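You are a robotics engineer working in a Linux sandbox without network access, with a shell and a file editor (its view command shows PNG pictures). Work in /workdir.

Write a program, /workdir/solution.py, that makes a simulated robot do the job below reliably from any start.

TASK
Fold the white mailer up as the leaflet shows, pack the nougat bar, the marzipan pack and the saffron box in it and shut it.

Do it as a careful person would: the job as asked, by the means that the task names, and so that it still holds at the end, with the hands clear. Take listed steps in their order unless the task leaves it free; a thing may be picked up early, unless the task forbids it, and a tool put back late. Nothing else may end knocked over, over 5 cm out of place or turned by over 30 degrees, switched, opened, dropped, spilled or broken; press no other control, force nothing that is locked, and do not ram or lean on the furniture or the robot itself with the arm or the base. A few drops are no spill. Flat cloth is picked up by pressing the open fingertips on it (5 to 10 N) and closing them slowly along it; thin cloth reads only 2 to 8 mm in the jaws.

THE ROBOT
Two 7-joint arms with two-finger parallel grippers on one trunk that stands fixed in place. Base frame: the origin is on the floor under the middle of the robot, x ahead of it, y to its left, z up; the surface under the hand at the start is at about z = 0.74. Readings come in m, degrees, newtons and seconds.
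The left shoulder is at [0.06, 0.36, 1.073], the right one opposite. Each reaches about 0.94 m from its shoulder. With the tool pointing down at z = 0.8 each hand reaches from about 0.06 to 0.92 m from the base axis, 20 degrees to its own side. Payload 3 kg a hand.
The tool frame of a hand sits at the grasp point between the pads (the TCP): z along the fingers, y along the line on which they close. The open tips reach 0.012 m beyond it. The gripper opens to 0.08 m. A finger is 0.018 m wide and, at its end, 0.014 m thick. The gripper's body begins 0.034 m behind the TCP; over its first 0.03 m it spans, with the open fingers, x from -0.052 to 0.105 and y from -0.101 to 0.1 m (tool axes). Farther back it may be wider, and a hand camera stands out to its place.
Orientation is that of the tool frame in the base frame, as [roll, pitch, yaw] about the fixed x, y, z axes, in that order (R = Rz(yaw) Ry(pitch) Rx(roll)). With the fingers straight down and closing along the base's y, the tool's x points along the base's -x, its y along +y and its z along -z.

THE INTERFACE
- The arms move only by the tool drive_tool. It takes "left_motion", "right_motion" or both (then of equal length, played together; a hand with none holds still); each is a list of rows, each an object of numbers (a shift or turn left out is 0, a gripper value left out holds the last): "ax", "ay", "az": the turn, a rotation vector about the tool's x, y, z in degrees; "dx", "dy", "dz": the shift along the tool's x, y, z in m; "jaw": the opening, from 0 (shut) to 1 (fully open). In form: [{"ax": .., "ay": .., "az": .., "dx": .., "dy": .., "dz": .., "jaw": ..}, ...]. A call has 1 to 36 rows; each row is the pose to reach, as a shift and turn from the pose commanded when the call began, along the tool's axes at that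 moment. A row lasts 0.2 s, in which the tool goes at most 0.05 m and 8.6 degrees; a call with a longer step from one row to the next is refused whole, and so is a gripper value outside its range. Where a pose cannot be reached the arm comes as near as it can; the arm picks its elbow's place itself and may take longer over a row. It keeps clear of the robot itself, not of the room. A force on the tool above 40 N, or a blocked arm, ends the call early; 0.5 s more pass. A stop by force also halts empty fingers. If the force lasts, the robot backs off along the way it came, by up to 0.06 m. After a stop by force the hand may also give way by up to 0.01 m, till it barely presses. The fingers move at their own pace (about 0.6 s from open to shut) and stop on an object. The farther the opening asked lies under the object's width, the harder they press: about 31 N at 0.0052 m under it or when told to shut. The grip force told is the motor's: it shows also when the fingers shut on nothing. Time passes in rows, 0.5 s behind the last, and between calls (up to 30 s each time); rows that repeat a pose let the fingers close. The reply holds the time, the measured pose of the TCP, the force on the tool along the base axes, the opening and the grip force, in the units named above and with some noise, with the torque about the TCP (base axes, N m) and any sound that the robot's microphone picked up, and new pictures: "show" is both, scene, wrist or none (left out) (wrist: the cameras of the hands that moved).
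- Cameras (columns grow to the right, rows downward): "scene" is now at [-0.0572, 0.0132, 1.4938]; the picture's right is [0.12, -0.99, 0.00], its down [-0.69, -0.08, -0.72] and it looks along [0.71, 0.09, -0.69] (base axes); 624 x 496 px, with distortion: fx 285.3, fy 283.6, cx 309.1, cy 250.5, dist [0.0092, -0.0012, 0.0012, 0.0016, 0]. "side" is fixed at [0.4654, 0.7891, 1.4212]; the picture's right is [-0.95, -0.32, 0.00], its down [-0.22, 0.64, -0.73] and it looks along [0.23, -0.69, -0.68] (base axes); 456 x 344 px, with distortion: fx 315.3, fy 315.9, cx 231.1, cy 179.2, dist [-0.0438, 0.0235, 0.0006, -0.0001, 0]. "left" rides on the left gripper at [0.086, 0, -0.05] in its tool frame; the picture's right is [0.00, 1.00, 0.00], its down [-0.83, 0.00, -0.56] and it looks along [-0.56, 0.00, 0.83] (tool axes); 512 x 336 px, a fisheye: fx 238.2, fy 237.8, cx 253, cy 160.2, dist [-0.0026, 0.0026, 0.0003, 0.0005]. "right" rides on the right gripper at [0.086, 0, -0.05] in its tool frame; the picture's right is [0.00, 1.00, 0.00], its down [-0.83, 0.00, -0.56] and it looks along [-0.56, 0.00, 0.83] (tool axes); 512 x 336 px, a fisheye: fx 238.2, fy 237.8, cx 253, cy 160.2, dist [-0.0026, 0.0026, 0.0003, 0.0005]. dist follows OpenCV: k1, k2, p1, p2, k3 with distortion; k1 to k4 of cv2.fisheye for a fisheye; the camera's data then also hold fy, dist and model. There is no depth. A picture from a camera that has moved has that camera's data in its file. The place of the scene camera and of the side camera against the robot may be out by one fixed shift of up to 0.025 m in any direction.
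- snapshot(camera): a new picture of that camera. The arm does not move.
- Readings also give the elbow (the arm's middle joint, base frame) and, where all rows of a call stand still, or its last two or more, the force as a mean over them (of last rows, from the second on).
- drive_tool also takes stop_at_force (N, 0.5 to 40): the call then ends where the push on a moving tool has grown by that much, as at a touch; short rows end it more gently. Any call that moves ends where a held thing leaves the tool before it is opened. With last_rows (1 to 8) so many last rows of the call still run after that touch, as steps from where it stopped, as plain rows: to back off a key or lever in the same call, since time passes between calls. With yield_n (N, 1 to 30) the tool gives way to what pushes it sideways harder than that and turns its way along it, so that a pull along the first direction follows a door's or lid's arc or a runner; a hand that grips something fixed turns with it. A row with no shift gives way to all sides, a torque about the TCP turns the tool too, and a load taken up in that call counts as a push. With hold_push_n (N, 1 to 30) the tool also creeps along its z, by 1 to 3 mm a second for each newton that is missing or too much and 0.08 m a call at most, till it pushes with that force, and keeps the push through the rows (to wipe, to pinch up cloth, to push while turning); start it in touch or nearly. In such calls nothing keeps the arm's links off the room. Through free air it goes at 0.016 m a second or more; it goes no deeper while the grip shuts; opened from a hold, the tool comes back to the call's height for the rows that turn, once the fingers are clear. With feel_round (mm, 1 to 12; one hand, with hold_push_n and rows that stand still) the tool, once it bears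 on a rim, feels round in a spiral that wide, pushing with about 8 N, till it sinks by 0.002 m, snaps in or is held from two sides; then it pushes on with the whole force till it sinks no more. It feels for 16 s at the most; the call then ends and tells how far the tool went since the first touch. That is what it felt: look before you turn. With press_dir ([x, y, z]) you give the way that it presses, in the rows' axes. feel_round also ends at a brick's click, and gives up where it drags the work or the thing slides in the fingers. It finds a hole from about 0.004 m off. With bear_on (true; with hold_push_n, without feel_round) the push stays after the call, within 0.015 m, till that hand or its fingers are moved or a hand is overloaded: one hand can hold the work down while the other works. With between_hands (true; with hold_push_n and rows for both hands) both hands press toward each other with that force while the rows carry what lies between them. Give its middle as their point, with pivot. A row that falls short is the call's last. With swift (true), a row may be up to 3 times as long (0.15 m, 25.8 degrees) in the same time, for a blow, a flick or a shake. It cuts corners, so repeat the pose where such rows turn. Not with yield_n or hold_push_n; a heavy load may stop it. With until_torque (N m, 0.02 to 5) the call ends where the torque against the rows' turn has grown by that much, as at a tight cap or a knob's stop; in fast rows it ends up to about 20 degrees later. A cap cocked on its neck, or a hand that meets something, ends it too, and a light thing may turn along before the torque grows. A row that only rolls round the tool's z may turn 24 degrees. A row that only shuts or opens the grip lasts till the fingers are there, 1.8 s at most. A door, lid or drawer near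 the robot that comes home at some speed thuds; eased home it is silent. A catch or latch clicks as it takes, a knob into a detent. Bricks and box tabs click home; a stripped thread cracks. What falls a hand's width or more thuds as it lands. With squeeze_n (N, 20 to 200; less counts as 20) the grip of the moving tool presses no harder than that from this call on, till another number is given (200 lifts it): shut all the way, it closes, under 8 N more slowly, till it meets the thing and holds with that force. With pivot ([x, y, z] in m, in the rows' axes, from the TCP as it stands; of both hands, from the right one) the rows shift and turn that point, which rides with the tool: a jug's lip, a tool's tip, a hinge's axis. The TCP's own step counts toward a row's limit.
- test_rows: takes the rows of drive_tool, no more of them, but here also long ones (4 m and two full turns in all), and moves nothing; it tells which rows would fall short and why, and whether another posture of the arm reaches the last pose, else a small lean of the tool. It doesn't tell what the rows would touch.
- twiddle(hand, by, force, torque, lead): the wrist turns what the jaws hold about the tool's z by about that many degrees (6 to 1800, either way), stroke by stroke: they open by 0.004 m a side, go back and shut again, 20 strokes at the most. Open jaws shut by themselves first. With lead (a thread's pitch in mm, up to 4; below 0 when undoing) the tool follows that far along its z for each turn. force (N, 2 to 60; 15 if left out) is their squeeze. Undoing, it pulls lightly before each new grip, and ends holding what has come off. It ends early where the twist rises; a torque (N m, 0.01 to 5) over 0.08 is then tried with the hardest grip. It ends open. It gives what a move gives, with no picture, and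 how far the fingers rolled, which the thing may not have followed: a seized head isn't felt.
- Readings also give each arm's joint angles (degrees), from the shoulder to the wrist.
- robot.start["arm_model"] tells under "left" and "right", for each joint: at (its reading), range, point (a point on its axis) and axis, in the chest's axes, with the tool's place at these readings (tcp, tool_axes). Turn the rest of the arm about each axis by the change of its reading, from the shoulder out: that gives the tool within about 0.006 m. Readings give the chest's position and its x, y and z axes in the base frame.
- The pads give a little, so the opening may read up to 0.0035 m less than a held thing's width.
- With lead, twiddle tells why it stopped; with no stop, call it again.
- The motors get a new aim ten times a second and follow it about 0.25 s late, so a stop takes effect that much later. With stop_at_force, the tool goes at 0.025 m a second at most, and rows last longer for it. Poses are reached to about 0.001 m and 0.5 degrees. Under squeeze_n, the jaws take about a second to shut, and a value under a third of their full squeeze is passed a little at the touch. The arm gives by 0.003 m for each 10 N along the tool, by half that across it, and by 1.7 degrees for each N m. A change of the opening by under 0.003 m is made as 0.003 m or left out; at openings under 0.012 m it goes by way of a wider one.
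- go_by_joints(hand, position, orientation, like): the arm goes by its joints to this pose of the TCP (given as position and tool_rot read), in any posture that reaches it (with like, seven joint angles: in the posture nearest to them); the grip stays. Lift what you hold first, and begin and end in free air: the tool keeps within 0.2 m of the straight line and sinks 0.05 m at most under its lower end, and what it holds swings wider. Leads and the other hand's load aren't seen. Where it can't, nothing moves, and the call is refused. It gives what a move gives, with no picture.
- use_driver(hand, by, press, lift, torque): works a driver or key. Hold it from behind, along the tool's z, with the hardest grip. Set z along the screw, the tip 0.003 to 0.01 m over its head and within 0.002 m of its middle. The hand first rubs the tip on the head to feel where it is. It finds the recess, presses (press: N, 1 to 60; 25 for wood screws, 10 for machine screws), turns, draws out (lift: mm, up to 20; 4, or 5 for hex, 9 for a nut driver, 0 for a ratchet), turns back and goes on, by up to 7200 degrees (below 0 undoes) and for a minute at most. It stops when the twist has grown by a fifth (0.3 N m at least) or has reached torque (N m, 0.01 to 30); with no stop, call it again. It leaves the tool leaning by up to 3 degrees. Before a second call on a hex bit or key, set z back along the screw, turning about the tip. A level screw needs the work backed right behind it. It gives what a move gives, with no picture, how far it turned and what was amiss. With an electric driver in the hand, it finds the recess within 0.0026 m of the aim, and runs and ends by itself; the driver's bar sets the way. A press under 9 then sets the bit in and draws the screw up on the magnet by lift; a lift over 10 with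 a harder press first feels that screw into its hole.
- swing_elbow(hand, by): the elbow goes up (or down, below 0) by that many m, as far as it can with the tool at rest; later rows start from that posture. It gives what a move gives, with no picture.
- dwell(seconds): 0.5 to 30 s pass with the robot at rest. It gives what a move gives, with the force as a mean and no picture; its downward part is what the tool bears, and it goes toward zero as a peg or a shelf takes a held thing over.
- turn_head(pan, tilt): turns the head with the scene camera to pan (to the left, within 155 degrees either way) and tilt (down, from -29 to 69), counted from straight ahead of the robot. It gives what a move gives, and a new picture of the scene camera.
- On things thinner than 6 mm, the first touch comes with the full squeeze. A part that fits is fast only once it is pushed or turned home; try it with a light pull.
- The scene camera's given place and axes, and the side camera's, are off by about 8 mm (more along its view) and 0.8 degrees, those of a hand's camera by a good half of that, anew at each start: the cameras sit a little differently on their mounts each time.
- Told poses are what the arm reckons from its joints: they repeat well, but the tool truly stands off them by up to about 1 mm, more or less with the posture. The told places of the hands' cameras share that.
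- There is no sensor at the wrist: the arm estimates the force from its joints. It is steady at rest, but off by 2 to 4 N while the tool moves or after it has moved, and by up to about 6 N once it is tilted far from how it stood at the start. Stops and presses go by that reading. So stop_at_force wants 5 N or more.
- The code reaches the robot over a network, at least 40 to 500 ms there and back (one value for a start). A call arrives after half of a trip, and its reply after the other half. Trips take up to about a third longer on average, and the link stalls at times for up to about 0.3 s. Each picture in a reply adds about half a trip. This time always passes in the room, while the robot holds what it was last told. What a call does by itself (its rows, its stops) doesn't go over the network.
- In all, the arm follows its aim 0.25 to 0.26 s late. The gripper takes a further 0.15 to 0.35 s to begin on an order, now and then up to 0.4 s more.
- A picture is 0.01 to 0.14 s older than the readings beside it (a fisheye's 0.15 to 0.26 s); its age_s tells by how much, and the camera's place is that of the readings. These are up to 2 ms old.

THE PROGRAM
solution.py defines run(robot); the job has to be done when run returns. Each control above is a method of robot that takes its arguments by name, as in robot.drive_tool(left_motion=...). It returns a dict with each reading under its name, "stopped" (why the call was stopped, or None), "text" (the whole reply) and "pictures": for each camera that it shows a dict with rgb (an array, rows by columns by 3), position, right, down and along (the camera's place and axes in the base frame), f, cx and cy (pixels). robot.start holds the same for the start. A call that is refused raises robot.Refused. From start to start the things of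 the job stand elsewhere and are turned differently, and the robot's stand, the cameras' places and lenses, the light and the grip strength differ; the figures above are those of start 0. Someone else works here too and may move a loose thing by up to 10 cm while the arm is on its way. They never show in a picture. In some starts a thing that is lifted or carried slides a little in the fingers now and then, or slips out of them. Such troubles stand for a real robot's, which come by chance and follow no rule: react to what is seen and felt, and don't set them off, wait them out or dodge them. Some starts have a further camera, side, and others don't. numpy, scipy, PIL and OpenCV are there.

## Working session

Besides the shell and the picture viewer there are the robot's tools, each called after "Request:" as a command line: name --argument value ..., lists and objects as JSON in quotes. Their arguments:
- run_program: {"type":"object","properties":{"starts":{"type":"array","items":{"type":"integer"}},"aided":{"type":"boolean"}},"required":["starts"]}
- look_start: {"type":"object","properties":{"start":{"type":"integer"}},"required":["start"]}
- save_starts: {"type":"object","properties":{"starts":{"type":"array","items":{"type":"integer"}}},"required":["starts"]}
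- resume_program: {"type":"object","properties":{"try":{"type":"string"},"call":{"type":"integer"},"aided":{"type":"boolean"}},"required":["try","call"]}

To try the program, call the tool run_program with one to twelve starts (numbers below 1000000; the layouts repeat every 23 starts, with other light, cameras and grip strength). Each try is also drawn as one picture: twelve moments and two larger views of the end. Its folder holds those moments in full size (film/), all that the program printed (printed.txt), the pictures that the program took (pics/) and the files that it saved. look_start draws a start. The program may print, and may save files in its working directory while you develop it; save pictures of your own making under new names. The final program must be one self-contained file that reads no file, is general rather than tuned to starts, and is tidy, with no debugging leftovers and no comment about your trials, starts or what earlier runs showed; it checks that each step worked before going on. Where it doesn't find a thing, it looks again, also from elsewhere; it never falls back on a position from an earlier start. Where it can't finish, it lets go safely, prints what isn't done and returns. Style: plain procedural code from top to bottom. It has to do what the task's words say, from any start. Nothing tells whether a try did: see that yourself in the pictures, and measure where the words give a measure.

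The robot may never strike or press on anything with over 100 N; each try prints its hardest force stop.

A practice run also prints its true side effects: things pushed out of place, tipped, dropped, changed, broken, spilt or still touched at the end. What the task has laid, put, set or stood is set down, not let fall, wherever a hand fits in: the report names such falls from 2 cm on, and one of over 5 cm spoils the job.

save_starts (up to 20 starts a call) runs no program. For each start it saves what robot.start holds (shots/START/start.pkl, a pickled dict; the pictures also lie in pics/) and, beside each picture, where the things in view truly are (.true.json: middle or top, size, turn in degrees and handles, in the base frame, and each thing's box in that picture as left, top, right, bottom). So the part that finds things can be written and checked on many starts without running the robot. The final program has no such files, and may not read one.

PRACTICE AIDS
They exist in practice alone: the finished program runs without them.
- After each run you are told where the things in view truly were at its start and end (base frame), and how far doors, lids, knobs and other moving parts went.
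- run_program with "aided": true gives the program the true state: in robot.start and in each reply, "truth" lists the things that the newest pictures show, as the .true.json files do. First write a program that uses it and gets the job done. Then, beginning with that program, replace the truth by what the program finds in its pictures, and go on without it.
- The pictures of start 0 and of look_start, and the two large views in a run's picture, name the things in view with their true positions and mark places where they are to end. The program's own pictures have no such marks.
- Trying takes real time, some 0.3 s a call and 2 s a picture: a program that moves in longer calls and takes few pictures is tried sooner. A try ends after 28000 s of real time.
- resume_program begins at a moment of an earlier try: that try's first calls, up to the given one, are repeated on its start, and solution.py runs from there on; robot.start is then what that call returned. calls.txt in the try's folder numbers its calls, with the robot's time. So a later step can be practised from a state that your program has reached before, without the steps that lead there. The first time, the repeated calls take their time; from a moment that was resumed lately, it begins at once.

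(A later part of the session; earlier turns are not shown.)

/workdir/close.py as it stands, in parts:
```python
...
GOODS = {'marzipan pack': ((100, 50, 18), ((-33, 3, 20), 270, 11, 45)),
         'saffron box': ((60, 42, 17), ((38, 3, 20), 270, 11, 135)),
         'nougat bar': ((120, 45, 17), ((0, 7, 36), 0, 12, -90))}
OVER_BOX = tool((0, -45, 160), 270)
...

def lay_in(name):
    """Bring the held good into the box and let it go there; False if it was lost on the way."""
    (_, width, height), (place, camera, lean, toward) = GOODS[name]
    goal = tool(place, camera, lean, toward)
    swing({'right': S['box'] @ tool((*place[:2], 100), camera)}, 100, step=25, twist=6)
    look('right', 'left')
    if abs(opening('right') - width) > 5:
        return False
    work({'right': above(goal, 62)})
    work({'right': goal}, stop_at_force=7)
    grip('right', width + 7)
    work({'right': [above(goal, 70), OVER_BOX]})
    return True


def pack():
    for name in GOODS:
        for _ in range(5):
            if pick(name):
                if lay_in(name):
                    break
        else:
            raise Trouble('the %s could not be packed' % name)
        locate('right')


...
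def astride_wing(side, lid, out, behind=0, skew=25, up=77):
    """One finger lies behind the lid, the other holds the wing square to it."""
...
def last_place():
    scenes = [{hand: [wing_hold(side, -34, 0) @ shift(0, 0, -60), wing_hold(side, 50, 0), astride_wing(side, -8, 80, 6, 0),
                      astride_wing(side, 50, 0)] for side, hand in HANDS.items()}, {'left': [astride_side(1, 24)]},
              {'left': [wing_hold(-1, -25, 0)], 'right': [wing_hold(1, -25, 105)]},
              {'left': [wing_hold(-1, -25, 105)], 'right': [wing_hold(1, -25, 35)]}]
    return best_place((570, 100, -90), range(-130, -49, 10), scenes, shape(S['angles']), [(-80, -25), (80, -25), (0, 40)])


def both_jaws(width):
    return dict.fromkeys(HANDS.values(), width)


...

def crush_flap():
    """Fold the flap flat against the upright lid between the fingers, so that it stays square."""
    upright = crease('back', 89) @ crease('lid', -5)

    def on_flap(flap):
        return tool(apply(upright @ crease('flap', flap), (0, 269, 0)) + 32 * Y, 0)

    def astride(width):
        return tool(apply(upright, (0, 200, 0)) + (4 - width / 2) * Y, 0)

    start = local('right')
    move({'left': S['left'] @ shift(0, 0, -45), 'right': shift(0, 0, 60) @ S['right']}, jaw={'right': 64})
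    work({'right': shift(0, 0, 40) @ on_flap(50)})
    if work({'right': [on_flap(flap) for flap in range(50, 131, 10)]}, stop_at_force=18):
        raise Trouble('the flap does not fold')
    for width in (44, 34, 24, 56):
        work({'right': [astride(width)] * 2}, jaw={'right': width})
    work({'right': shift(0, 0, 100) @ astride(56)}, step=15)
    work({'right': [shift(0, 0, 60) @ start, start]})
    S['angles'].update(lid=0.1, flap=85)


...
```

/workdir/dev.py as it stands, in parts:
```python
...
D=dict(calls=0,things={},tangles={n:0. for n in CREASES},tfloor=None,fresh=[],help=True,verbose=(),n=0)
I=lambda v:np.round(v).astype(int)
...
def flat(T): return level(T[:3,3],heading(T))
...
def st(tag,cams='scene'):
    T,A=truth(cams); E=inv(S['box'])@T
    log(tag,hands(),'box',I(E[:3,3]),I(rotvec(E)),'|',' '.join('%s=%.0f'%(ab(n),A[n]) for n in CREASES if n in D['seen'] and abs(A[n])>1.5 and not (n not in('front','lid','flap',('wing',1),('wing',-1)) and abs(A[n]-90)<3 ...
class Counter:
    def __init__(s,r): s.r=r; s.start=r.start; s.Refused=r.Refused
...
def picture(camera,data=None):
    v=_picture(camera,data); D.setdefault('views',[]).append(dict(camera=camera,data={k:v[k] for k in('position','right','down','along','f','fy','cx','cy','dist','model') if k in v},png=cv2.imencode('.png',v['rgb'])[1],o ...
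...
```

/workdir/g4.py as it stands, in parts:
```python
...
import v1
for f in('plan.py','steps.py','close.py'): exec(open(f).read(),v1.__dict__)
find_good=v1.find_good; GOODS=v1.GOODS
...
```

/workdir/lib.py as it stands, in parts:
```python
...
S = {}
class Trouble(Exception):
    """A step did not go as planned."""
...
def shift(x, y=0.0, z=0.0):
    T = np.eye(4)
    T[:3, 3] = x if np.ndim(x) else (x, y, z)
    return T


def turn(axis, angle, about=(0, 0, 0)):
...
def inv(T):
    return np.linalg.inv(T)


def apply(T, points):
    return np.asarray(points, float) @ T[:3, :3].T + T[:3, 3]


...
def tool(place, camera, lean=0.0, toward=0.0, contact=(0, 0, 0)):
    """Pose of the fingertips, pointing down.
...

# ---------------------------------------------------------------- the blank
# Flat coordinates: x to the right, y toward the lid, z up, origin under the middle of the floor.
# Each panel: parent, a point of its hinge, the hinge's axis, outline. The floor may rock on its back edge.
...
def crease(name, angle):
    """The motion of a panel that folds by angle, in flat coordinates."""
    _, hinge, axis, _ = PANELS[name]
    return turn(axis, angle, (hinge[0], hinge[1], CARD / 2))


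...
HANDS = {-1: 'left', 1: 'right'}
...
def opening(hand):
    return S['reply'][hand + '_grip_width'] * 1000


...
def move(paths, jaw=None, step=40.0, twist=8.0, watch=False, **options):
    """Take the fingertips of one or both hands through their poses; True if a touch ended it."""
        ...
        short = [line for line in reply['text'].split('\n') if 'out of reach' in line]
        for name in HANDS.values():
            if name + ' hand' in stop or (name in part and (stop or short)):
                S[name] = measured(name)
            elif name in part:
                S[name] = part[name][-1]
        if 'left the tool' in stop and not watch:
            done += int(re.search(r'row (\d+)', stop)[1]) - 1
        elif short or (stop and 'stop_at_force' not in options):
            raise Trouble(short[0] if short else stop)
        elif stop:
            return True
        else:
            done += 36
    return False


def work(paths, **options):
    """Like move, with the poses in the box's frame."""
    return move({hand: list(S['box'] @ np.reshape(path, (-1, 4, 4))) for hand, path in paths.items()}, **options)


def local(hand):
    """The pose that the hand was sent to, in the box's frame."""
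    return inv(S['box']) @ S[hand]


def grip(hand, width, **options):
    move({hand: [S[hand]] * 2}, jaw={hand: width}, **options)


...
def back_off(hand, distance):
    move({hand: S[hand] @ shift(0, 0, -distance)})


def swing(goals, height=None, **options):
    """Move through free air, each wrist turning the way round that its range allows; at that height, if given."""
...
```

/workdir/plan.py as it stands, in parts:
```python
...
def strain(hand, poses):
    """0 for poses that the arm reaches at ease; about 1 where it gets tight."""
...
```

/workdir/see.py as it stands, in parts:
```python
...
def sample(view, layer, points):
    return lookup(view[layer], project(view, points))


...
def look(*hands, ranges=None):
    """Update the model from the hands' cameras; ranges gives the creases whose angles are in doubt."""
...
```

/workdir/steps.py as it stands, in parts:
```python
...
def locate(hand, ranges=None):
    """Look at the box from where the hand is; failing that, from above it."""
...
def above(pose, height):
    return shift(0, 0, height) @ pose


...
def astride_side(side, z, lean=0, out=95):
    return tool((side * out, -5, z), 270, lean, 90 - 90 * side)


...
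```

Request:
resume_program --try "091_start3" --call 205 --aided true

```text
start 3: the program ran to its end; ended at 481 s after 93 calls; force stops 0; side effects: none; picture: runs/093_start3/film.png
truly, at the start (base frame, m): white mailer middle [0.572, 0.283, 0.741], turned -124.0 degrees; nougat bar middle [0.518, -0.031, 0.754], turned 44.0 degrees; white mailer inside top [0.575, 0.281, 0.743], turned -124.0 degrees; marzipan pack middle [0.577, -0.092, 0.755], turned 44.0 degrees; saffron box middle [0.637, -0.153, 0.754], turned 44.0 degrees; goods tray middle [0.577, -0.092, 0.746], turned 44.0 degrees; white mailer front wall middle [0.497, 0.333, 0.741], turned to 0.0 degrees (shut 90.0, open 0.0); white mailer left front ear middle [0.565, 0.432, 0.741], turned to -0.0 degrees (shut 90.0, open 0.0); white mailer left outer wall middle [0.645, 0.393, 0.741], turned to -0.0 degrees (shut 90.0, open 0.0); white mailer left wall top middle [0.665, 0.424, 0.741], turned to 0.0 degrees (shut 90.0, open 0.0); white mailer back wall middle [0.647, 0.233, 0.741], turned to -0.0 degrees (shut 90.0, open 0.0); white mailer left back ear middle [0.712, 0.334, 0.741], turned to 0.0 degrees (shut 90.0, open 0.0); white mailer left inner wall middle [0.685, 0.454, 0.741], turned to 0.0 degrees (shut 90.0, open 0.0); white mailer right front ear middle [0.432, 0.232, 0.741], turned to -0.0 degrees (shut 90.0, open 0.0); white mailer right outer wall middle [0.499, 0.173, 0.741], turned to -0.0 degrees (shut 90.0, open 0.0); white mailer right lid wing middle [0.659, 0.091, 0.741], turned to 0.0 degrees (shut 90.0, open 0.0)
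truly, at the end (base frame, m): white mailer middle [0.526, 0.223, 0.741], turned -83.0 degrees; nougat bar middle [0.532, 0.225, 0.769], turned 98.0 degrees; white mailer inside top [0.53, 0.224, 0.743], turned -83.0 degrees; marzipan pack middle [0.521, 0.256, 0.752], turned 9.0 degrees; saffron box middle [0.532, 0.188, 0.751], turned 7.0 degrees; white mailer tuck flap middle [0.581, 0.23, 0.94], turned to 48.4 degrees (shut 90.0, open 0.0); white mailer lid middle [0.592, 0.232, 0.863], turned to -6.6 degrees (shut 90.0, open 0.0); white mailer left lid wing middle [0.56, 0.331, 0.866], turned to 50.7 degrees (shut 90.0, open 0.0); white mailer right lid wing middle [0.588, 0.126, 0.865], turned to 45.4 degrees (shut 90.0, open 0.0); white mailer left wall top middle [0.514, 0.318, 0.809], turned to 81.0 degrees (shut 90.0, open 0.0); white mailer left outer wall middle [0.513, 0.321, 0.775], turned to 89.6 degrees (shut 90.0, open 0.0); white mailer left front ear middle [0.482, 0.314, 0.774], turned to 89.5 degrees (shut 90.0, open 0.0); white mailer left inner wall middle [0.514, 0.314, 0.777], turned to 98.3 degrees (shut 90.0, open 0.0); white mailer left back ear middle [0.546, 0.322, 0.774], turned to 89.5 degrees (shut 90.0, open 0.0); white mailer right wall top middle [0.538, 0.129, 0.81], turned to 69.6 degrees (shut 90.0, open 0.0); white mailer back wall middle [0.583, 0.231, 0.775], turned to 88.2 degrees (shut 90.0, open 0.0)
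truly, parts that move: white mailer front wall turns from 90 (shut) to 0 (open) degrees: 0 at the start, 0 to 90.1 on the way, 88.6 at the end; white mailer left front ear turns from 90 (shut) to 0 (open) degrees: -0 at the start, -17.2 to 161.6 on the way, 89.5 at the end; white mailer left outer wall turns from 90 (shut) to 0 (open) degrees: -0 at the start, -0 to 90.2 on the way, 89.6 at the end; white mailer left wall top turns from 90 (shut) to 0 (open) degrees: 0 at the start, 0 to 96.7 on the way, 81 at the end; white mailer back wall turns from 90 (shut) to 0 (open) degrees: -0 at the start, -0 to 91.7 on the way, 88.2 at the end; white mailer left back ear turns from 90 (shut) to 0 (open) degrees: 0 at the start, 0 to 120.7 on the way, 89.5 at the end; white mailer left inner wall turns from 90 (shut) to 0 (open) degrees: 0 at the start, 0 to 110.5 on the way, 98.3 at the end; white mailer right front ear turns from 90 (shut) to 0 (open) degrees: -0 at the start, -17.4 to 170.7 on the way, 89.5 at the end
```

```bash
cd /workdir && W=200 ./lg 093 | sed 's/ lT=81\((+9)\)\?//; s/ lI=98\((-8)\)\?//'
```

```text
== 093_start3
205 slide [522 220] -80
210   . l[94 -5 26] F[-2  1  0] w24 r[540 -98 281] F[2 1 1] w30 box [ 0 -1  0] [0 0 0] | FW=89 L=-57 rT=69 rI=109
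213   . l[97 -4 26] F[-4 -1 22] w24 r[540 -98 281] F[2 1 1] w30 box [ 0 -1  2] [0 2 0] | FW=89 L=-57 rT=70 rI=109
216   . l[ 95  -5 127] F[-2  1 -1] w24 r[540 -98 281] F[1 1 1] w30 box [ 0 -1  0] [0 0 0] | FW=89 L=-57 TF=52 rT=70 rI=109
218 turn_to_pack ok 62/65 was [0 1] -0 err [ 0.8 -0.1] 0.0   FW=89 L=-57(+3) rT=70(+20) rI=109(-19) 
222 good marzipan pack 0.56 [577 -92 755] (array([-0.7,  2.1]), 0)
224 good marzipan pack 0.79 [577 -92 755] (array([0.3, 1.1]), 0)
232 lay_in ok 117/159 was [1 0] 0 err [-0.8 -0.5] -0.3   FW=89 L=-57 rT=70(+20) rI=109(-19) 
238 pack ok 92/93 was [ 0 -4] 1 err [-1.9  0.4] 0.1   FW=89 L=-57 rT=69(+21) rI=109(-19) 
240 good saffron box 0.65 [ 637 -153  754] (array([-9.6,  4.4]), -89)
242 good saffron box 0.71 [ 637 -153  754] (array([ 1.1, -0.3]), -2)
244 good saffron box 0.78 [ 637 -153  754] (array([1.4, 0.7]), 0)
252 lay_in ok 120/150 was [-2  0] 0 err [-1.3  0.3] 0.2   FW=89 L=-57 rT=69(+21) rI=109(-19) 
258 pack ok 94/96 was [-2  0] -0 err [-0.1  0.7] -0.1   FW=89 L=-59(+3) rT=69(+21) rI=109(-19) 
260 good nougat bar 0.78 [518 -31 754] (array([0.3, 2.5]), 1)
262 good nougat bar 0.76 [518 -31 754] (array([ 0.4, -0.3]), 0)
271 lay_in ok 83/101 was [0 1] -0 err [-0.7 -0.3] 0.0   FW=89 L=-59 rT=69(+21) rI=109(-19) 
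277 pack ok 96/97 was [-1  0] -0 err [-1.2  0.6] -0.2   FW=89 L=-59 rT=69(+21) rI=109(-19) 
281 fold_wings ok 203/277 was [-1  1] -0 err [-2.6  1.9] 0.5   L=-59 rT=69(+21) rI=109(-19) 
291 fold_wings ok 128/185 was [-1  1] 3 err [-0.7 -0.9] 1.1   TF=48(+3) lW=51(-5) rT=70(+20) rI=108(-18) 
294   . l[-166  -11  208] F[-3  3 -2] w40 r[142  17 236] F[2 3 0] w64 box [1 1 0] [-1  0 -1] | L=-7 TF=48 lW=51 rT=70 rI=108 rW=45
295 TROUBLE in crush_flap right hand out of reach, approached as far as the arm can: row 9 (row 9: the arm is stretched; short by 0.005 m and 2.0 degrees)
298 end l[-165  -11  208] F[-2  2 -3] w40 r[  5  75 244] F[2 0 2] w64 box [1 1 0] [ 0  0 -1] | L=-7 TF=48 lW=51 rT=70 rW=45
```

```bash
cd /workdir && python3 - <<'E'
s=open('lib.py').read()
s=s.replace("""        elif short or (stop and 'stop_at_force' not in options):
            raise Trouble(short[0] if short else stop)
""","""        elif short and any(np.linalg.norm(S[name][:3, 3] - part[name][-1][:3, 3]) > 12 for name in part):
            raise Trouble(short[0])
        elif stop and 'stop_at_force' not in options:
            raise Trouble(stop)
""")
s=s.replace("""# ---------------------------------------------------------------- the blank
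""","""def mirrored(side, pose):
    \"\"\"A pose that is meant for the box's right side, for that side.\"\"\"
    return np.diag([side, 1, 1, 1]) @ pose @ np.diag([1, side, 1, 1])


# ---------------------------------------------------------------- the blank
""")
open('lib.py','w').write(s)
s=open('close.py').read()
a=s.index('def crush_flap'); 
s=s[:a]+'''def nearer_side():
    """The side whose hand reaches over the upright lid more easily."""
    return min(HANDS, key=lambda side: strain(HANDS[side], S['box'] @ mirrored(side, tool((0, 70, 250), 0))) - 0.1 * side)


def crush_flap():
    """Fold the flap flat against the upright lid between the fingers, so that it stays square."""
    def on_flap(flap):
        return mirrored(side, tool(apply(upright @ crease('flap', flap), (0, 269, 0)) + 32 * Y, 0))

    def astride(width):
        return mirrored(side, tool(apply(upright, (0, 200, 0)) + (4 - width / 2) * Y, 0))

    side, upright = nearer_side(), crease('back', 89) @ crease('lid', -5)
    hand, other = HANDS[side], HANDS[-side]
    start = local(hand)
    move({other: S[other] @ shift(0, 0, -45), hand: above(S[hand], 60)}, jaw={hand: 64})
    work({hand: above(on_flap(50), 35)})
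    if work({hand: [on_flap(flap) for flap in range(50, 131, 10)]}, stop_at_force=18):
        raise Trouble('the flap does not fold')
    for width in (44, 34, 24, 56):
        work({hand: [astride(width)] * 2}, jaw={hand: width})
    work({hand: above(astride(56), 80)}, step=15)
    work({hand: [above(start, 50), start]})
    S['angles'].update(lid=0.1, flap=85)


def tuck_wings():
    """Squeeze the wings square and tip the lid forward until they are inside the side walls."""
    def both(points, **options):
        work({hand: [astride_wing(side, *point) for point in points] for side, hand in HANDS.items()}, **options)

    both([(-7, 80, 6, 0)], jaw=both_jaws(40))
    look('left', 'right')
    start = min(S['angles']['lid'] - 2, -7)
    both([(start, 80, 6, 0), (start, 45, 6, 0)], step=15)
    both([(start, 20, 6, 0), (start, -1, 4, 0)], step=3)
    both([(start, -1, 4, 12), (start, -1, 3, 25)], twist=3)
    both([(lid, -1, 0, 25, 77 - 0.12 * lid) for lid in range(5, 51, 5)], step=4)
    both([(50, 4, 0, 25, 71)], step=2)
    leave_wing(nearer_side())
    S['angles'].update({'lid': 44, ('wing', -1): 88, ('wing', 1): 88})


def leave_wing(side):
    work({HANDS[side]: [astride_wing(side, 50, 30, 4, 25, 73), above(astride_wing(side, 50, 70, 4, 25, 75), 40)]}, step=15)


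def tuck_flap():
    """With one finger on the lid and one on the flap, steer the flap in behind the front wall."""
    def on_flap(flap, lid=46):
        front = apply(crease('back', 90) @ crease('lid', 46) @ crease('flap', flap), (12, 268, 0))
        return mirrored(side, turn(X, lid - 46, (0, 56.5, 68.5)) @ tool(front, 0, 5, 270, (0, 21, 0)))

    def behind_edge(lid):
        return mirrored(side, tool(apply(crease('back', 90) @ crease('lid', lid), (12, 192, 0)) - 30 * Y, 0))

    side = nearer_side()
    hand = HANDS[side]
    move({hand: above(S[hand], 30)}, jaw={hand: 42})
    work({hand: above(on_flap(75), 40)})
    look(hand)
    work({hand: [on_flap(flap) for flap in (75, 85, 95)]}, step=5)
    leave_wing(-side)
    back_off(HANDS[-side], 60)
    work({hand: [on_flap(flap) for flap in (102, 109, 114, 119)]}, step=3)
    work({hand: [on_flap(119, lid) for lid in (50, 55, 60, 64, 67)]}, step=4)
    work({hand: behind_edge(69)}, jaw={hand: 60}, twist=5)
    work({hand: [behind_edge(lid) for lid in (75, 80, 85)]}, step=2)
    move({hand: S[hand] @ shift(0, 0, -40)}, step=10)


def press_lid():
    side = nearer_side()
    hand = HANDS[side]
    work({hand: mirrored(side, tool((0, -35, 120), 0))}, jaw={hand: 0})
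    work({hand: mirrored(side, tool((0, -35, 66), 0))}, step=2.5)
    work({hand: mirrored(side, tool((0, -35, 160), 0))}, step=10)
    S['angles'].update(lid=90, flap=90)
    work({hand: mirrored(side, tool((40, -70, 200), 300))})
    locate(hand, {'lid': (45, 93)})
'''
s=s.replace("{'left': [astride_side(1, 24)]},","{'left': [astride_side(1, 24)]},\n              {'right': [OVER_BOX, tool((-33, 3, 100), 270), tool((0, 7, 100), 0)]},")
open('close.py','w').write(s)
E
./mk "help=False,verbose=('crush_flap','tuck_wings','tuck_flap','press_lid')" 093 crush_flap
```

```text
093_start3 call 291
```

Request:
resume_program --try "093_start3" --call 291 --aided true

```text
start 3: the program ran to its end; ended at 551 s after 100 calls; force stops 0; side effects: none; picture: runs/094_start3/film.png
truly, at the start (base frame, m): white mailer middle [0.572, 0.283, 0.741], turned -124.0 degrees; nougat bar middle [0.518, -0.031, 0.754], turned 44.0 degrees; white mailer inside top [0.575, 0.281, 0.743], turned -124.0 degrees; marzipan pack middle [0.577, -0.092, 0.755], turned 44.0 degrees; saffron box middle [0.637, -0.153, 0.754], turned 44.0 degrees; goods tray middle [0.577, -0.092, 0.746], turned 44.0 degrees; white mailer front wall middle [0.497, 0.333, 0.741], turned to 0.0 degrees (shut 90.0, open 0.0); white mailer left front ear middle [0.565, 0.432, 0.741], turned to -0.0 degrees (shut 90.0, open 0.0); white mailer left outer wall middle [0.645, 0.393, 0.741], turned to -0.0 degrees (shut 90.0, open 0.0); white mailer left wall top middle [0.665, 0.424, 0.741], turned to 0.0 degrees (shut 90.0, open 0.0); white mailer back wall middle [0.647, 0.233, 0.741], turned to -0.0 degrees (shut 90.0, open 0.0); white mailer left back ear middle [0.712, 0.334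, 0.741], turned to 0.0 degrees (shut 90.0, open 0.0); white mailer left inner wall middle [0.685, 0.454, 0.741], turned to 0.0 degrees (shut 90.0, open 0.0); white mailer right front ear middle [0.432, 0.232, 0.741], turned to -0.0 degrees (shut 90.0, open 0.0); white mailer right outer wall middle [0.499, 0.173, 0.741], turned to -0.0 degrees (shut 90.0, open 0.0); white mailer right lid wing middle [0.659, 0.091, 0.741], turned to 0.0 degrees (shut 90.0, open 0.0)
truly, at the end (base frame, m): white mailer middle [0.524, 0.223, 0.741], turned -82.0 degrees; nougat bar middle [0.531, 0.225, 0.769], turned 97.0 degrees; marzipan pack middle [0.519, 0.257, 0.752], turned 9.0 degrees; saffron box middle [0.532, 0.187, 0.751], turned 7.0 degrees; white mailer right wall top middle [0.537, 0.129, 0.81], turned to 69.7 degrees (shut 90.0, open 0.0); white mailer lid middle [0.524, 0.223, 0.806], turned to 91.2 degrees (shut 90.0, open 0.0); white mailer left wall top middle [0.511, 0.317, 0.809], turned to 81.0 degrees (shut 90.0, open 0.0); white mailer front wall middle [0.467, 0.215, 0.775], turned to 88.7 degrees (shut 90.0, open 0.0); white mailer tuck flap middle [0.47, 0.216, 0.774], turned to 88.4 degrees (shut 90.0, open 0.0); white mailer right outer wall middle [0.537, 0.125, 0.775], turned to 89.7 degrees (shut 90.0, open 0.0); white mailer left lid wing middle [0.513, 0.31, 0.781], turned to 89.1 degrees (shut 90.0, open 0.0); white mailer right inner wall middle [0.536, 0.134, 0.778], turned to 106.6 degrees (shut 90.0, open 0.0); white mailer left inner wall middle [0.511, 0.313, 0.777], turned to 98.3 degrees (shut 90.0, open 0.0); white mailer left outer wall middle [0.51, 0.32, 0.775], turned to 89.6 degrees (shut 90.0, open 0.0); white mailer back wall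 middle [0.579, 0.231, 0.775], turned to 91.1 degrees (shut 90.0, open 0.0); goods tray middle [0.577, -0.091, 0.746], turned 44.0 degrees
truly, parts that move: white mailer front wall turns from 90 (shut) to 0 (open) degrees: 0 at the start, 0 to 88.7 on the way, 88.7 at the end; white mailer left front ear turns from 90 (shut) to 0 (open) degrees: -0 at the start, -0 to 89.5 on the way, 89.5 at the end; white mailer left outer wall turns from 90 (shut) to 0 (open) degrees: -0 at the start, -0 to 89.6 on the way, 89.6 at the end; white mailer left wall top turns from 90 (shut) to 0 (open) degrees: 0 at the start, 0 to 81 on the way, 81 at the end; white mailer back wall turns from 90 (shut) to 0 (open) degrees: -0 at the start, -0 to 91.1 on the way, 91.1 at the end; white mailer left back ear turns from 90 (shut) to 0 (open) degrees: 0 at the start, 0 to 89.5 on the way, 89.5 at the end; white mailer left inner wall turns from 90 (shut) to 0 (open) degrees: 0 at the start, 0 to 98.3 on the way, 98.3 at the end; white mailer right front ear turns from 90 (shut) to 0 (open) degrees: -0 at the start, -0 to 89.6 on the way, 89.5 at the end
```

```bash
cd /workdir && W=200 ./lg 094 | sed 's/ lT=81\((+9)\)\?//; s/ lI=98\((-8)\)\?//; s/ r[TI]=[0-9]*\(([-+0-9]*)\)\?//g'
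```

```text
== 094_start3
294   . l[-141   12  237] F[-3  3 -4] w64 r[166  -3 208] F[ 1  4 -1] w40 box [0 2 0] [ 0  0 -1] | L=-6 TF=47 lW=51 rW=45
297   . l[ -1  80 239] F[-1  1 -1] w64 r[166  -3 208] F[1 2 2] w40 box [0 3 0] [ 0  0 -1] | L=-6 TF=47 lW=51 rW=45
300   . l[  0  73 160] F[-1  1  0] w64 r[166  -3 208] F[1 3 2] w40 box [0 3 0] [ 0  0 -1] | L=-14 TF=123 lW=50 rW=45
303   . l[  0  52 146] F[0 0 1] w44 r[166  -3 208] F[2 1 2] w40 box [0 3 0] [ 0  0 -1] | FW=89 L=-3 TF=134 lW=50 rW=45
306   . l[  0  56 146] F[-1 -1 -1] w32 r[166  -3 208] F[2 1 2] w40 box [0 4 0] [ 0  0 -1] | FW=89 L=-3 TF=141 lW=50 rW=45
309   . l[  0  62 146] F[-2 -1  1] w23 r[166  -3 208] F[1 2 2] w40 box [1 9 0] [0 0 0] | FW=89 TF=151 lW=50 rW=45
312   . l[  0  46 145] F[-2  0  0] w56 r[166  -4 208] F[2 2 1] w40 box [2 6 0] [0 0 1] | FW=89 L=7 TF=127 lW=50 rW=45
315   . l[  0  46 225] F[-2  2 -1] w56 r[166  -3 208] F[2 2 1] w40 box [2 6 0] [0 0 1] | TF=83 lW=50 rW=45
318   . l[-141   12  177] F[-3  4 -2] w56 r[166  -3 208] F[3 1 0] w40 box [2 6 0] [0 0 0] | TF=83 lW=50 rW=45
321   . l[-174   57  141] F[-3  1 -2] w40 r[175  55 140] F[3 3 1] w40 box [2 6 0] [0 0 0] | lW=50 rW=45
324 tuck_wings ok 108/192 was [-2 -6] -0 err [-3.5 -0.4] 0.4   lW=50(-4) rW=45(+3) 
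327   . l[-138   56  141] F[-4  2 -2] w40 r[140  55 140] F[ 2  4 -2] w40 box [4 0 0] [0 0 0] | TF=83 lW=50 rW=45
330   . l[-93  55 141] F[-4  3 -2] w40 r[ 94  52 140] F[4 3 1] w40 box [3 0 0] [0 0 0] | TF=83 lW=88 rW=95
333   . l[-84  59 140] F[-3  1 -3] w40 r[ 85  55 140] F[5 3 1] w40 box [3 1 0] [0 0 0] | TF=83 lW=88 rW=96
336   . l[-84   8  96] F[-3  3  0] w40 r[85  6 95] F[3 2 4] w40 box [ 3 -2  0] [ 0  0 -1] | L=44 TF=83 lW=89 rW=95
339   . l[-89   9  95] F[-3  3  0] w40 r[90  6 95] F[1 2 1] w40 box [ 3 -3  0] [ 0  0 -2] | L=42 TF=83 lW=88 rW=88
342   . l[-154    8  140] F[-1  3 -4] w40 r[90  6 95] F[2 2 1] w40 box [ 3 -4  0] [ 0  0 -2] | L=42 TF=83 lW=88 rW=88
345   . l[-155    8  171] F[-5  2 -2] w43 r[90  6 95] F[2 2 1] w40 box [ 3 -4  0] [ 0  0 -2] | FW=89 L=41 TF=83 lW=88 rW=88
348   . l[-11 -29 170] F[-2  0 -2] w43 r[90  6 95] F[1 2 2] w40 box [ 3 -4  0] [ 0  0 -2] | FW=89 L=40 TF=83 lW=88 rW=88
350 tuck_flap ok 59/65 was [-3  4] 2 err [ 0.3 -2.6] 0.0   FW=89 L=40(+4) 
353   . l[-11 -22 121] F[-1  1  1] w40 r[86 16 95] F[0 2 0] w40 box [0 3 0] [0 0 0] | FW=89 L=48 TF=94 lW=88 rW=89
356   . l[-11 -22 121] F[-2  2 -1] w42 r[155   5 140] F[-1  3  1] w40 box [0 2 0] [0 0 0] | FW=89 L=48 TF=94 lW=88 rW=89
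359   . l[-11 -22 121] F[-2  0  0] w42 r[197   8 183] F[1 2 0] w40 box [0 2 0] [0 0 0] | FW=89 L=48 TF=94 lW=88 rW=89
362   . l[-11  -9 114] F[-4  1  0] w43 r[197   8 183] F[1 2 1] w40 box [0 6 0] [0 0 0] | FW=89 L=47 TF=115 lW=88 rW=89
365   . l[-11 -21  87] F[-1  2  2] w43 r[197   8 183] F[0 3 0] w40 box [0 5 0] [0 0 0] | FW=89 L=66 TF=116 lW=89 rW=90
368   . l[-11 -34  96] F[-1  1 -2] w60 r[197   9 183] F[1 3 0] w40 box [-1 -1  0] [0 0 1] | FW=89 L=65 TF=105 lW=89 rW=90
371   . l[-11 -38  78] F[-2 -1  4] w60 r[197   8 183] F[2 3 0] w40 box [-1 -1  0] [0 0 1] | FW=89 L=82 TF=97 lW=89 rW=92
374   . l[-11 -39 116] F[-3 -1 -2] w60 r[197   9 183] F[2 3 0] w40 box [-1 -1  0] [0 0 1] | FW=89 L=82 TF=97 lW=89 rW=92
377   . l[  1 -32 121] F[-2  0 -2] w0 r[197   9 183] F[0 3 0] w40 box [-1 -1  0] [0 0 1] | FW=89 L=82 TF=97 lW=89 rW=92
380   . l[  1 -32  67] F[0 1 2] w0 r[197   8 183] F[1 3 0] w40 box [0 0 0] [0 0 1] | FW=89 L=91 TF=88 lW=89 rW=92
383   . l[  2 -32 160] F[-2  1 -4] w0 r[197   8 183] F[1 2 0] w40 box [0 0 0] [0 0 1] | FW=89 L=91 TF=88 lW=89
386   . l[-39 -68 200] F[-1  2 -1] w0 r[197   9 183] F[2 4 1] w40 box [0 0 0] [0 0 1] | FW=89 L=91 TF=88 lW=89
388 press_lid ok 104/109 was [0 0] -1 err [ 0.  -0.4] -0.1   FW=89 L=91 
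388 END
391 end l[-39 -67 200] F[-1  2 -1] w0 r[197   7 183] F[2 4 1] w40 box [0 0 0] [0 0 0] | FW=89 L=91 TF=88 lW=89
```

```bash
cd /workdir && python3 - <<'E'
s=open('dev.py').read()
s=s.replace("""and abs(A[n]-90)<3)))
""","""and abs(A[n]-90)<3)),
        *['%s%s'%(n[:3],I(p)) for n in GOODS if any(t['name']==n for t in D['fresh']) for p in [apply(inv(flat(T)),np.array(D['things'][n]['centre'])*1000)] if abs(p[0])<90 and abs(p[1])<70 and D.get('goods',tag=='end')])
""")
open('dev.py','w').write(s)
s=open('close.py').read()
a=s.index('def lay_in'); b=s.index('def pack')
s=s[:a]+'''def marzipan_offset():
    """How far the held marzipan pack has slid toward the hand's camera."""
    ends = np.arange(25, 80, 0.5)
    red = sample(picture('right'), 'tint', apply(S['right'], [[(x, y, 4) for x in ends] for y in range(-15, 16, 5)]))[..., 0] > 0.1
    return ends[red.mean(0) > 0.5].max(initial=25) - 50


def lay_in(name):
    """Bring the held good into the box and let it go there; False if it was lost on the way."""
    (_, width, height), (place, camera, lean, toward) = GOODS[name]
    goal = tool(place, camera, lean, toward)
    swing({'right': S['box'] @ tool((*place[:2], 100), camera)}, 100, step=25, twist=6)
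    look('right', 'left')
    if abs(opening('right') - width) > 5:
        return False
    if name == 'marzipan pack':
        print('offset', marzipan_offset())
    work({'right': above(goal, 62)})
    work({'right': above(goal, 40)}, stop_at_force=7)
    work({'right': above(goal, 20)}, stop_at_force=7)
    work({'right': goal}, stop_at_force=7)
    grip('right', width + 7)
    work({'right': [above(goal, 70), OVER_BOX]})
    return True


'''+s[b:]
open('close.py','w').write(s)
E
cp close.py close_bak.py; sed -i "s/^        locate('right')$/        locate('right'); raise Trouble('x')/" close.py; ./mk "help=False,goods=True,verbose=('lay_in',)" 093 pack; cp close_bak.py close.py
```

```text
093_start3 call 220
```

Request:
resume_program --try "093_start3" --call 220 --aided true

```text
start 3: the program ran to its end; ended at 389 s after 38 calls; force stops 0; side effects: none; picture: runs/095_start3/film.png
truly, at the start (base frame, m): white mailer middle [0.572, 0.283, 0.741], turned -124.0 degrees; nougat bar middle [0.518, -0.031, 0.754], turned 44.0 degrees; white mailer inside top [0.575, 0.281, 0.743], turned -124.0 degrees; marzipan pack middle [0.577, -0.092, 0.755], turned 44.0 degrees; saffron box middle [0.637, -0.153, 0.754], turned 44.0 degrees; goods tray middle [0.577, -0.092, 0.746], turned 44.0 degrees; white mailer front wall middle [0.497, 0.333, 0.741], turned to 0.0 degrees (shut 90.0, open 0.0); white mailer left front ear middle [0.565, 0.432, 0.741], turned to -0.0 degrees (shut 90.0, open 0.0); white mailer left outer wall middle [0.645, 0.393, 0.741], turned to -0.0 degrees (shut 90.0, open 0.0); white mailer left wall top middle [0.665, 0.424, 0.741], turned to 0.0 degrees (shut 90.0, open 0.0); white mailer back wall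 middle [0.647, 0.233, 0.741], turned to -0.0 degrees (shut 90.0, open 0.0); white mailer left back ear middle [0.712, 0.334, 0.741], turned to 0.0 degrees (shut 90.0, open 0.0); white mailer left inner wall middle [0.685, 0.454, 0.741], turned to 0.0 degrees (shut 90.0, open 0.0); white mailer right front ear middle [0.432, 0.232, 0.741], turned to -0.0 degrees (shut 90.0, open 0.0); white mailer right outer wall middle [0.499, 0.173, 0.741], turned to -0.0 degrees (shut 90.0, open 0.0); white mailer right lid wing middle [0.659, 0.091, 0.741], turned to 0.0 degrees (shut 90.0, open 0.0)
truly, at the end (base frame, m): white mailer middle [0.526, 0.221, 0.741], turned -81.0 degrees; nougat bar middle [0.518, -0.031, 0.754], turned 44.0 degrees; white mailer inside top [0.529, 0.222, 0.743], turned -81.0 degrees; marzipan pack middle [0.518, 0.252, 0.752], turned 11.0 degrees; saffron box middle [0.637, -0.153, 0.754], turned 44.0 degrees; white mailer front wall middle [0.469, 0.212, 0.775], turned to 88.6 degrees (shut 90.0, open 0.0); white mailer right wall top middle [0.541, 0.127, 0.81], turned to 69.4 degrees (shut 90.0, open 0.0); white mailer left wall top middle [0.51, 0.315, 0.809], turned to 81.0 degrees (shut 90.0, open 0.0); white mailer right front ear middle [0.509, 0.122, 0.774], turned to 89.5 degrees (shut 90.0, open 0.0); white mailer right inner wall middle [0.54, 0.131, 0.778], turned to 109.2 degrees (shut 90.0, open 0.0); white mailer left inner wall middle [0.511, 0.311, 0.777], turned to 98.3 degrees (shut 90.0, open 0.0); white mailer lid middle [0.629, 0.238, 0.837], turned to -57.2 degrees (shut 90.0, open 0.0); white mailer back wall middle [0.582, 0.23, 0.775], turned to 88.6 degrees (shut 90.0, open 0.0); white mailer right outer wall middle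 [0.541, 0.124, 0.775], turned to 89.9 degrees (shut 90.0, open 0.0); white mailer left outer wall middle [0.51, 0.318, 0.775], turned to 89.6 degrees (shut 90.0, open 0.0); white mailer right lid wing middle [0.647, 0.127, 0.837], turned to 0.2 degrees (shut 90.0, open 0.0)
truly, parts that move: white mailer front wall turns from 90 (shut) to 0 (open) degrees: 0 at the start, 0 to 88.6 on the way, 88.6 at the end; white mailer left front ear turns from 90 (shut) to 0 (open) degrees: -0 at the start, -0 to 89.5 on the way, 89.5 at the end; white mailer left outer wall turns from 90 (shut) to 0 (open) degrees: -0 at the start, -0 to 89.6 on the way, 89.6 at the end; white mailer left wall top turns from 90 (shut) to 0 (open) degrees: 0 at the start, 0 to 81 on the way, 81 at the end; white mailer back wall turns from 90 (shut) to 0 (open) degrees: -0 at the start, -0 to 89 on the way, 88.6 at the end; white mailer left back ear turns from 90 (shut) to 0 (open) degrees: 0 at the start, 0 to 89.5 on the way, 89.5 at the end; white mailer left inner wall turns from 90 (shut) to 0 (open) degrees: 0 at the start, 0 to 98.3 on the way, 98.3 at the end; white mailer right front ear turns from 90 (shut) to 0 (open) degrees: -0 at the start, -0 to 89.6 on the way, 89.5 at the end
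offset -0.5
```

```bash
cd /workdir && W=200 ./lg 095 | sed 's/ lT=81\((+9)\)\?//; s/ lI=98\((-8)\)\?//; s/ r[TI]=[0-9]*\(([-+0-9]*)\)\?//g; s/l\[.*w[0-9]* r\[/r[/'; cat runs/095*/printed.txt
```

```text
== 095_start3
222 good marzipan pack 0.58 [577 -92 755] (array([-0. ,  1.4]), 0)
224 good marzipan pack 0.77 [577 -92 755] (array([1.7, 1.1]), 0)
231   . r[-34   4 100] F[3 0 1] w49 box [-1  0  0] [0 0 0] | FW=89 L=-57 mar[-32   3 105]
234 lay_in ok 122/158 was [1 0] 0 err [-0.7  0.1] 0.2   FW=89 L=-57 
238   . r[-32   4  83] F[1 1 1] w49 box [1 0 0] [0 0 0] | FW=89 L=-57 mar[-32   3  88]
241   . r[-32   3  61] F[-1  2  2] w49 box [1 0 0] [0 0 0] | FW=89 L=-57 mar[-32   3  66]
244   . r[-32   3  40] F[1 1 1] w49 box [1 0 0] [0 0 0] | FW=89 L=-57 mar[-32   3  46]
247   . r[-33   3  22] F[1 0 3] w49 box [0 1 3] [-3  0  0] | FW=89 L=-57 mar[-32   2  27]
250   . r[-32   3  22] F[0 0 2] w57 box [0 4 0] [ 0  0 -1] | FW=89 L=-57 mar[-32  -3  12]
253   . r[  1 -45 160] F[0 0 0] w57 box [0 4 0] [ 0  0 -1] | FW=89 L=-57 TF=52 mar[-32  -3  12]
255 pack ok 94/95 was [ 0 -4] 1 err [-1.2  0.2] -0.1   FW=89 L=-57 
255 TROUBLE in pack x
258 end r[  3 -50 160] F[0 0 0] w57 box [1 0 0] [0 0 0] | FW=89 L=-57 TF=52 mar[-32  -3  12]
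offset -0.5
```

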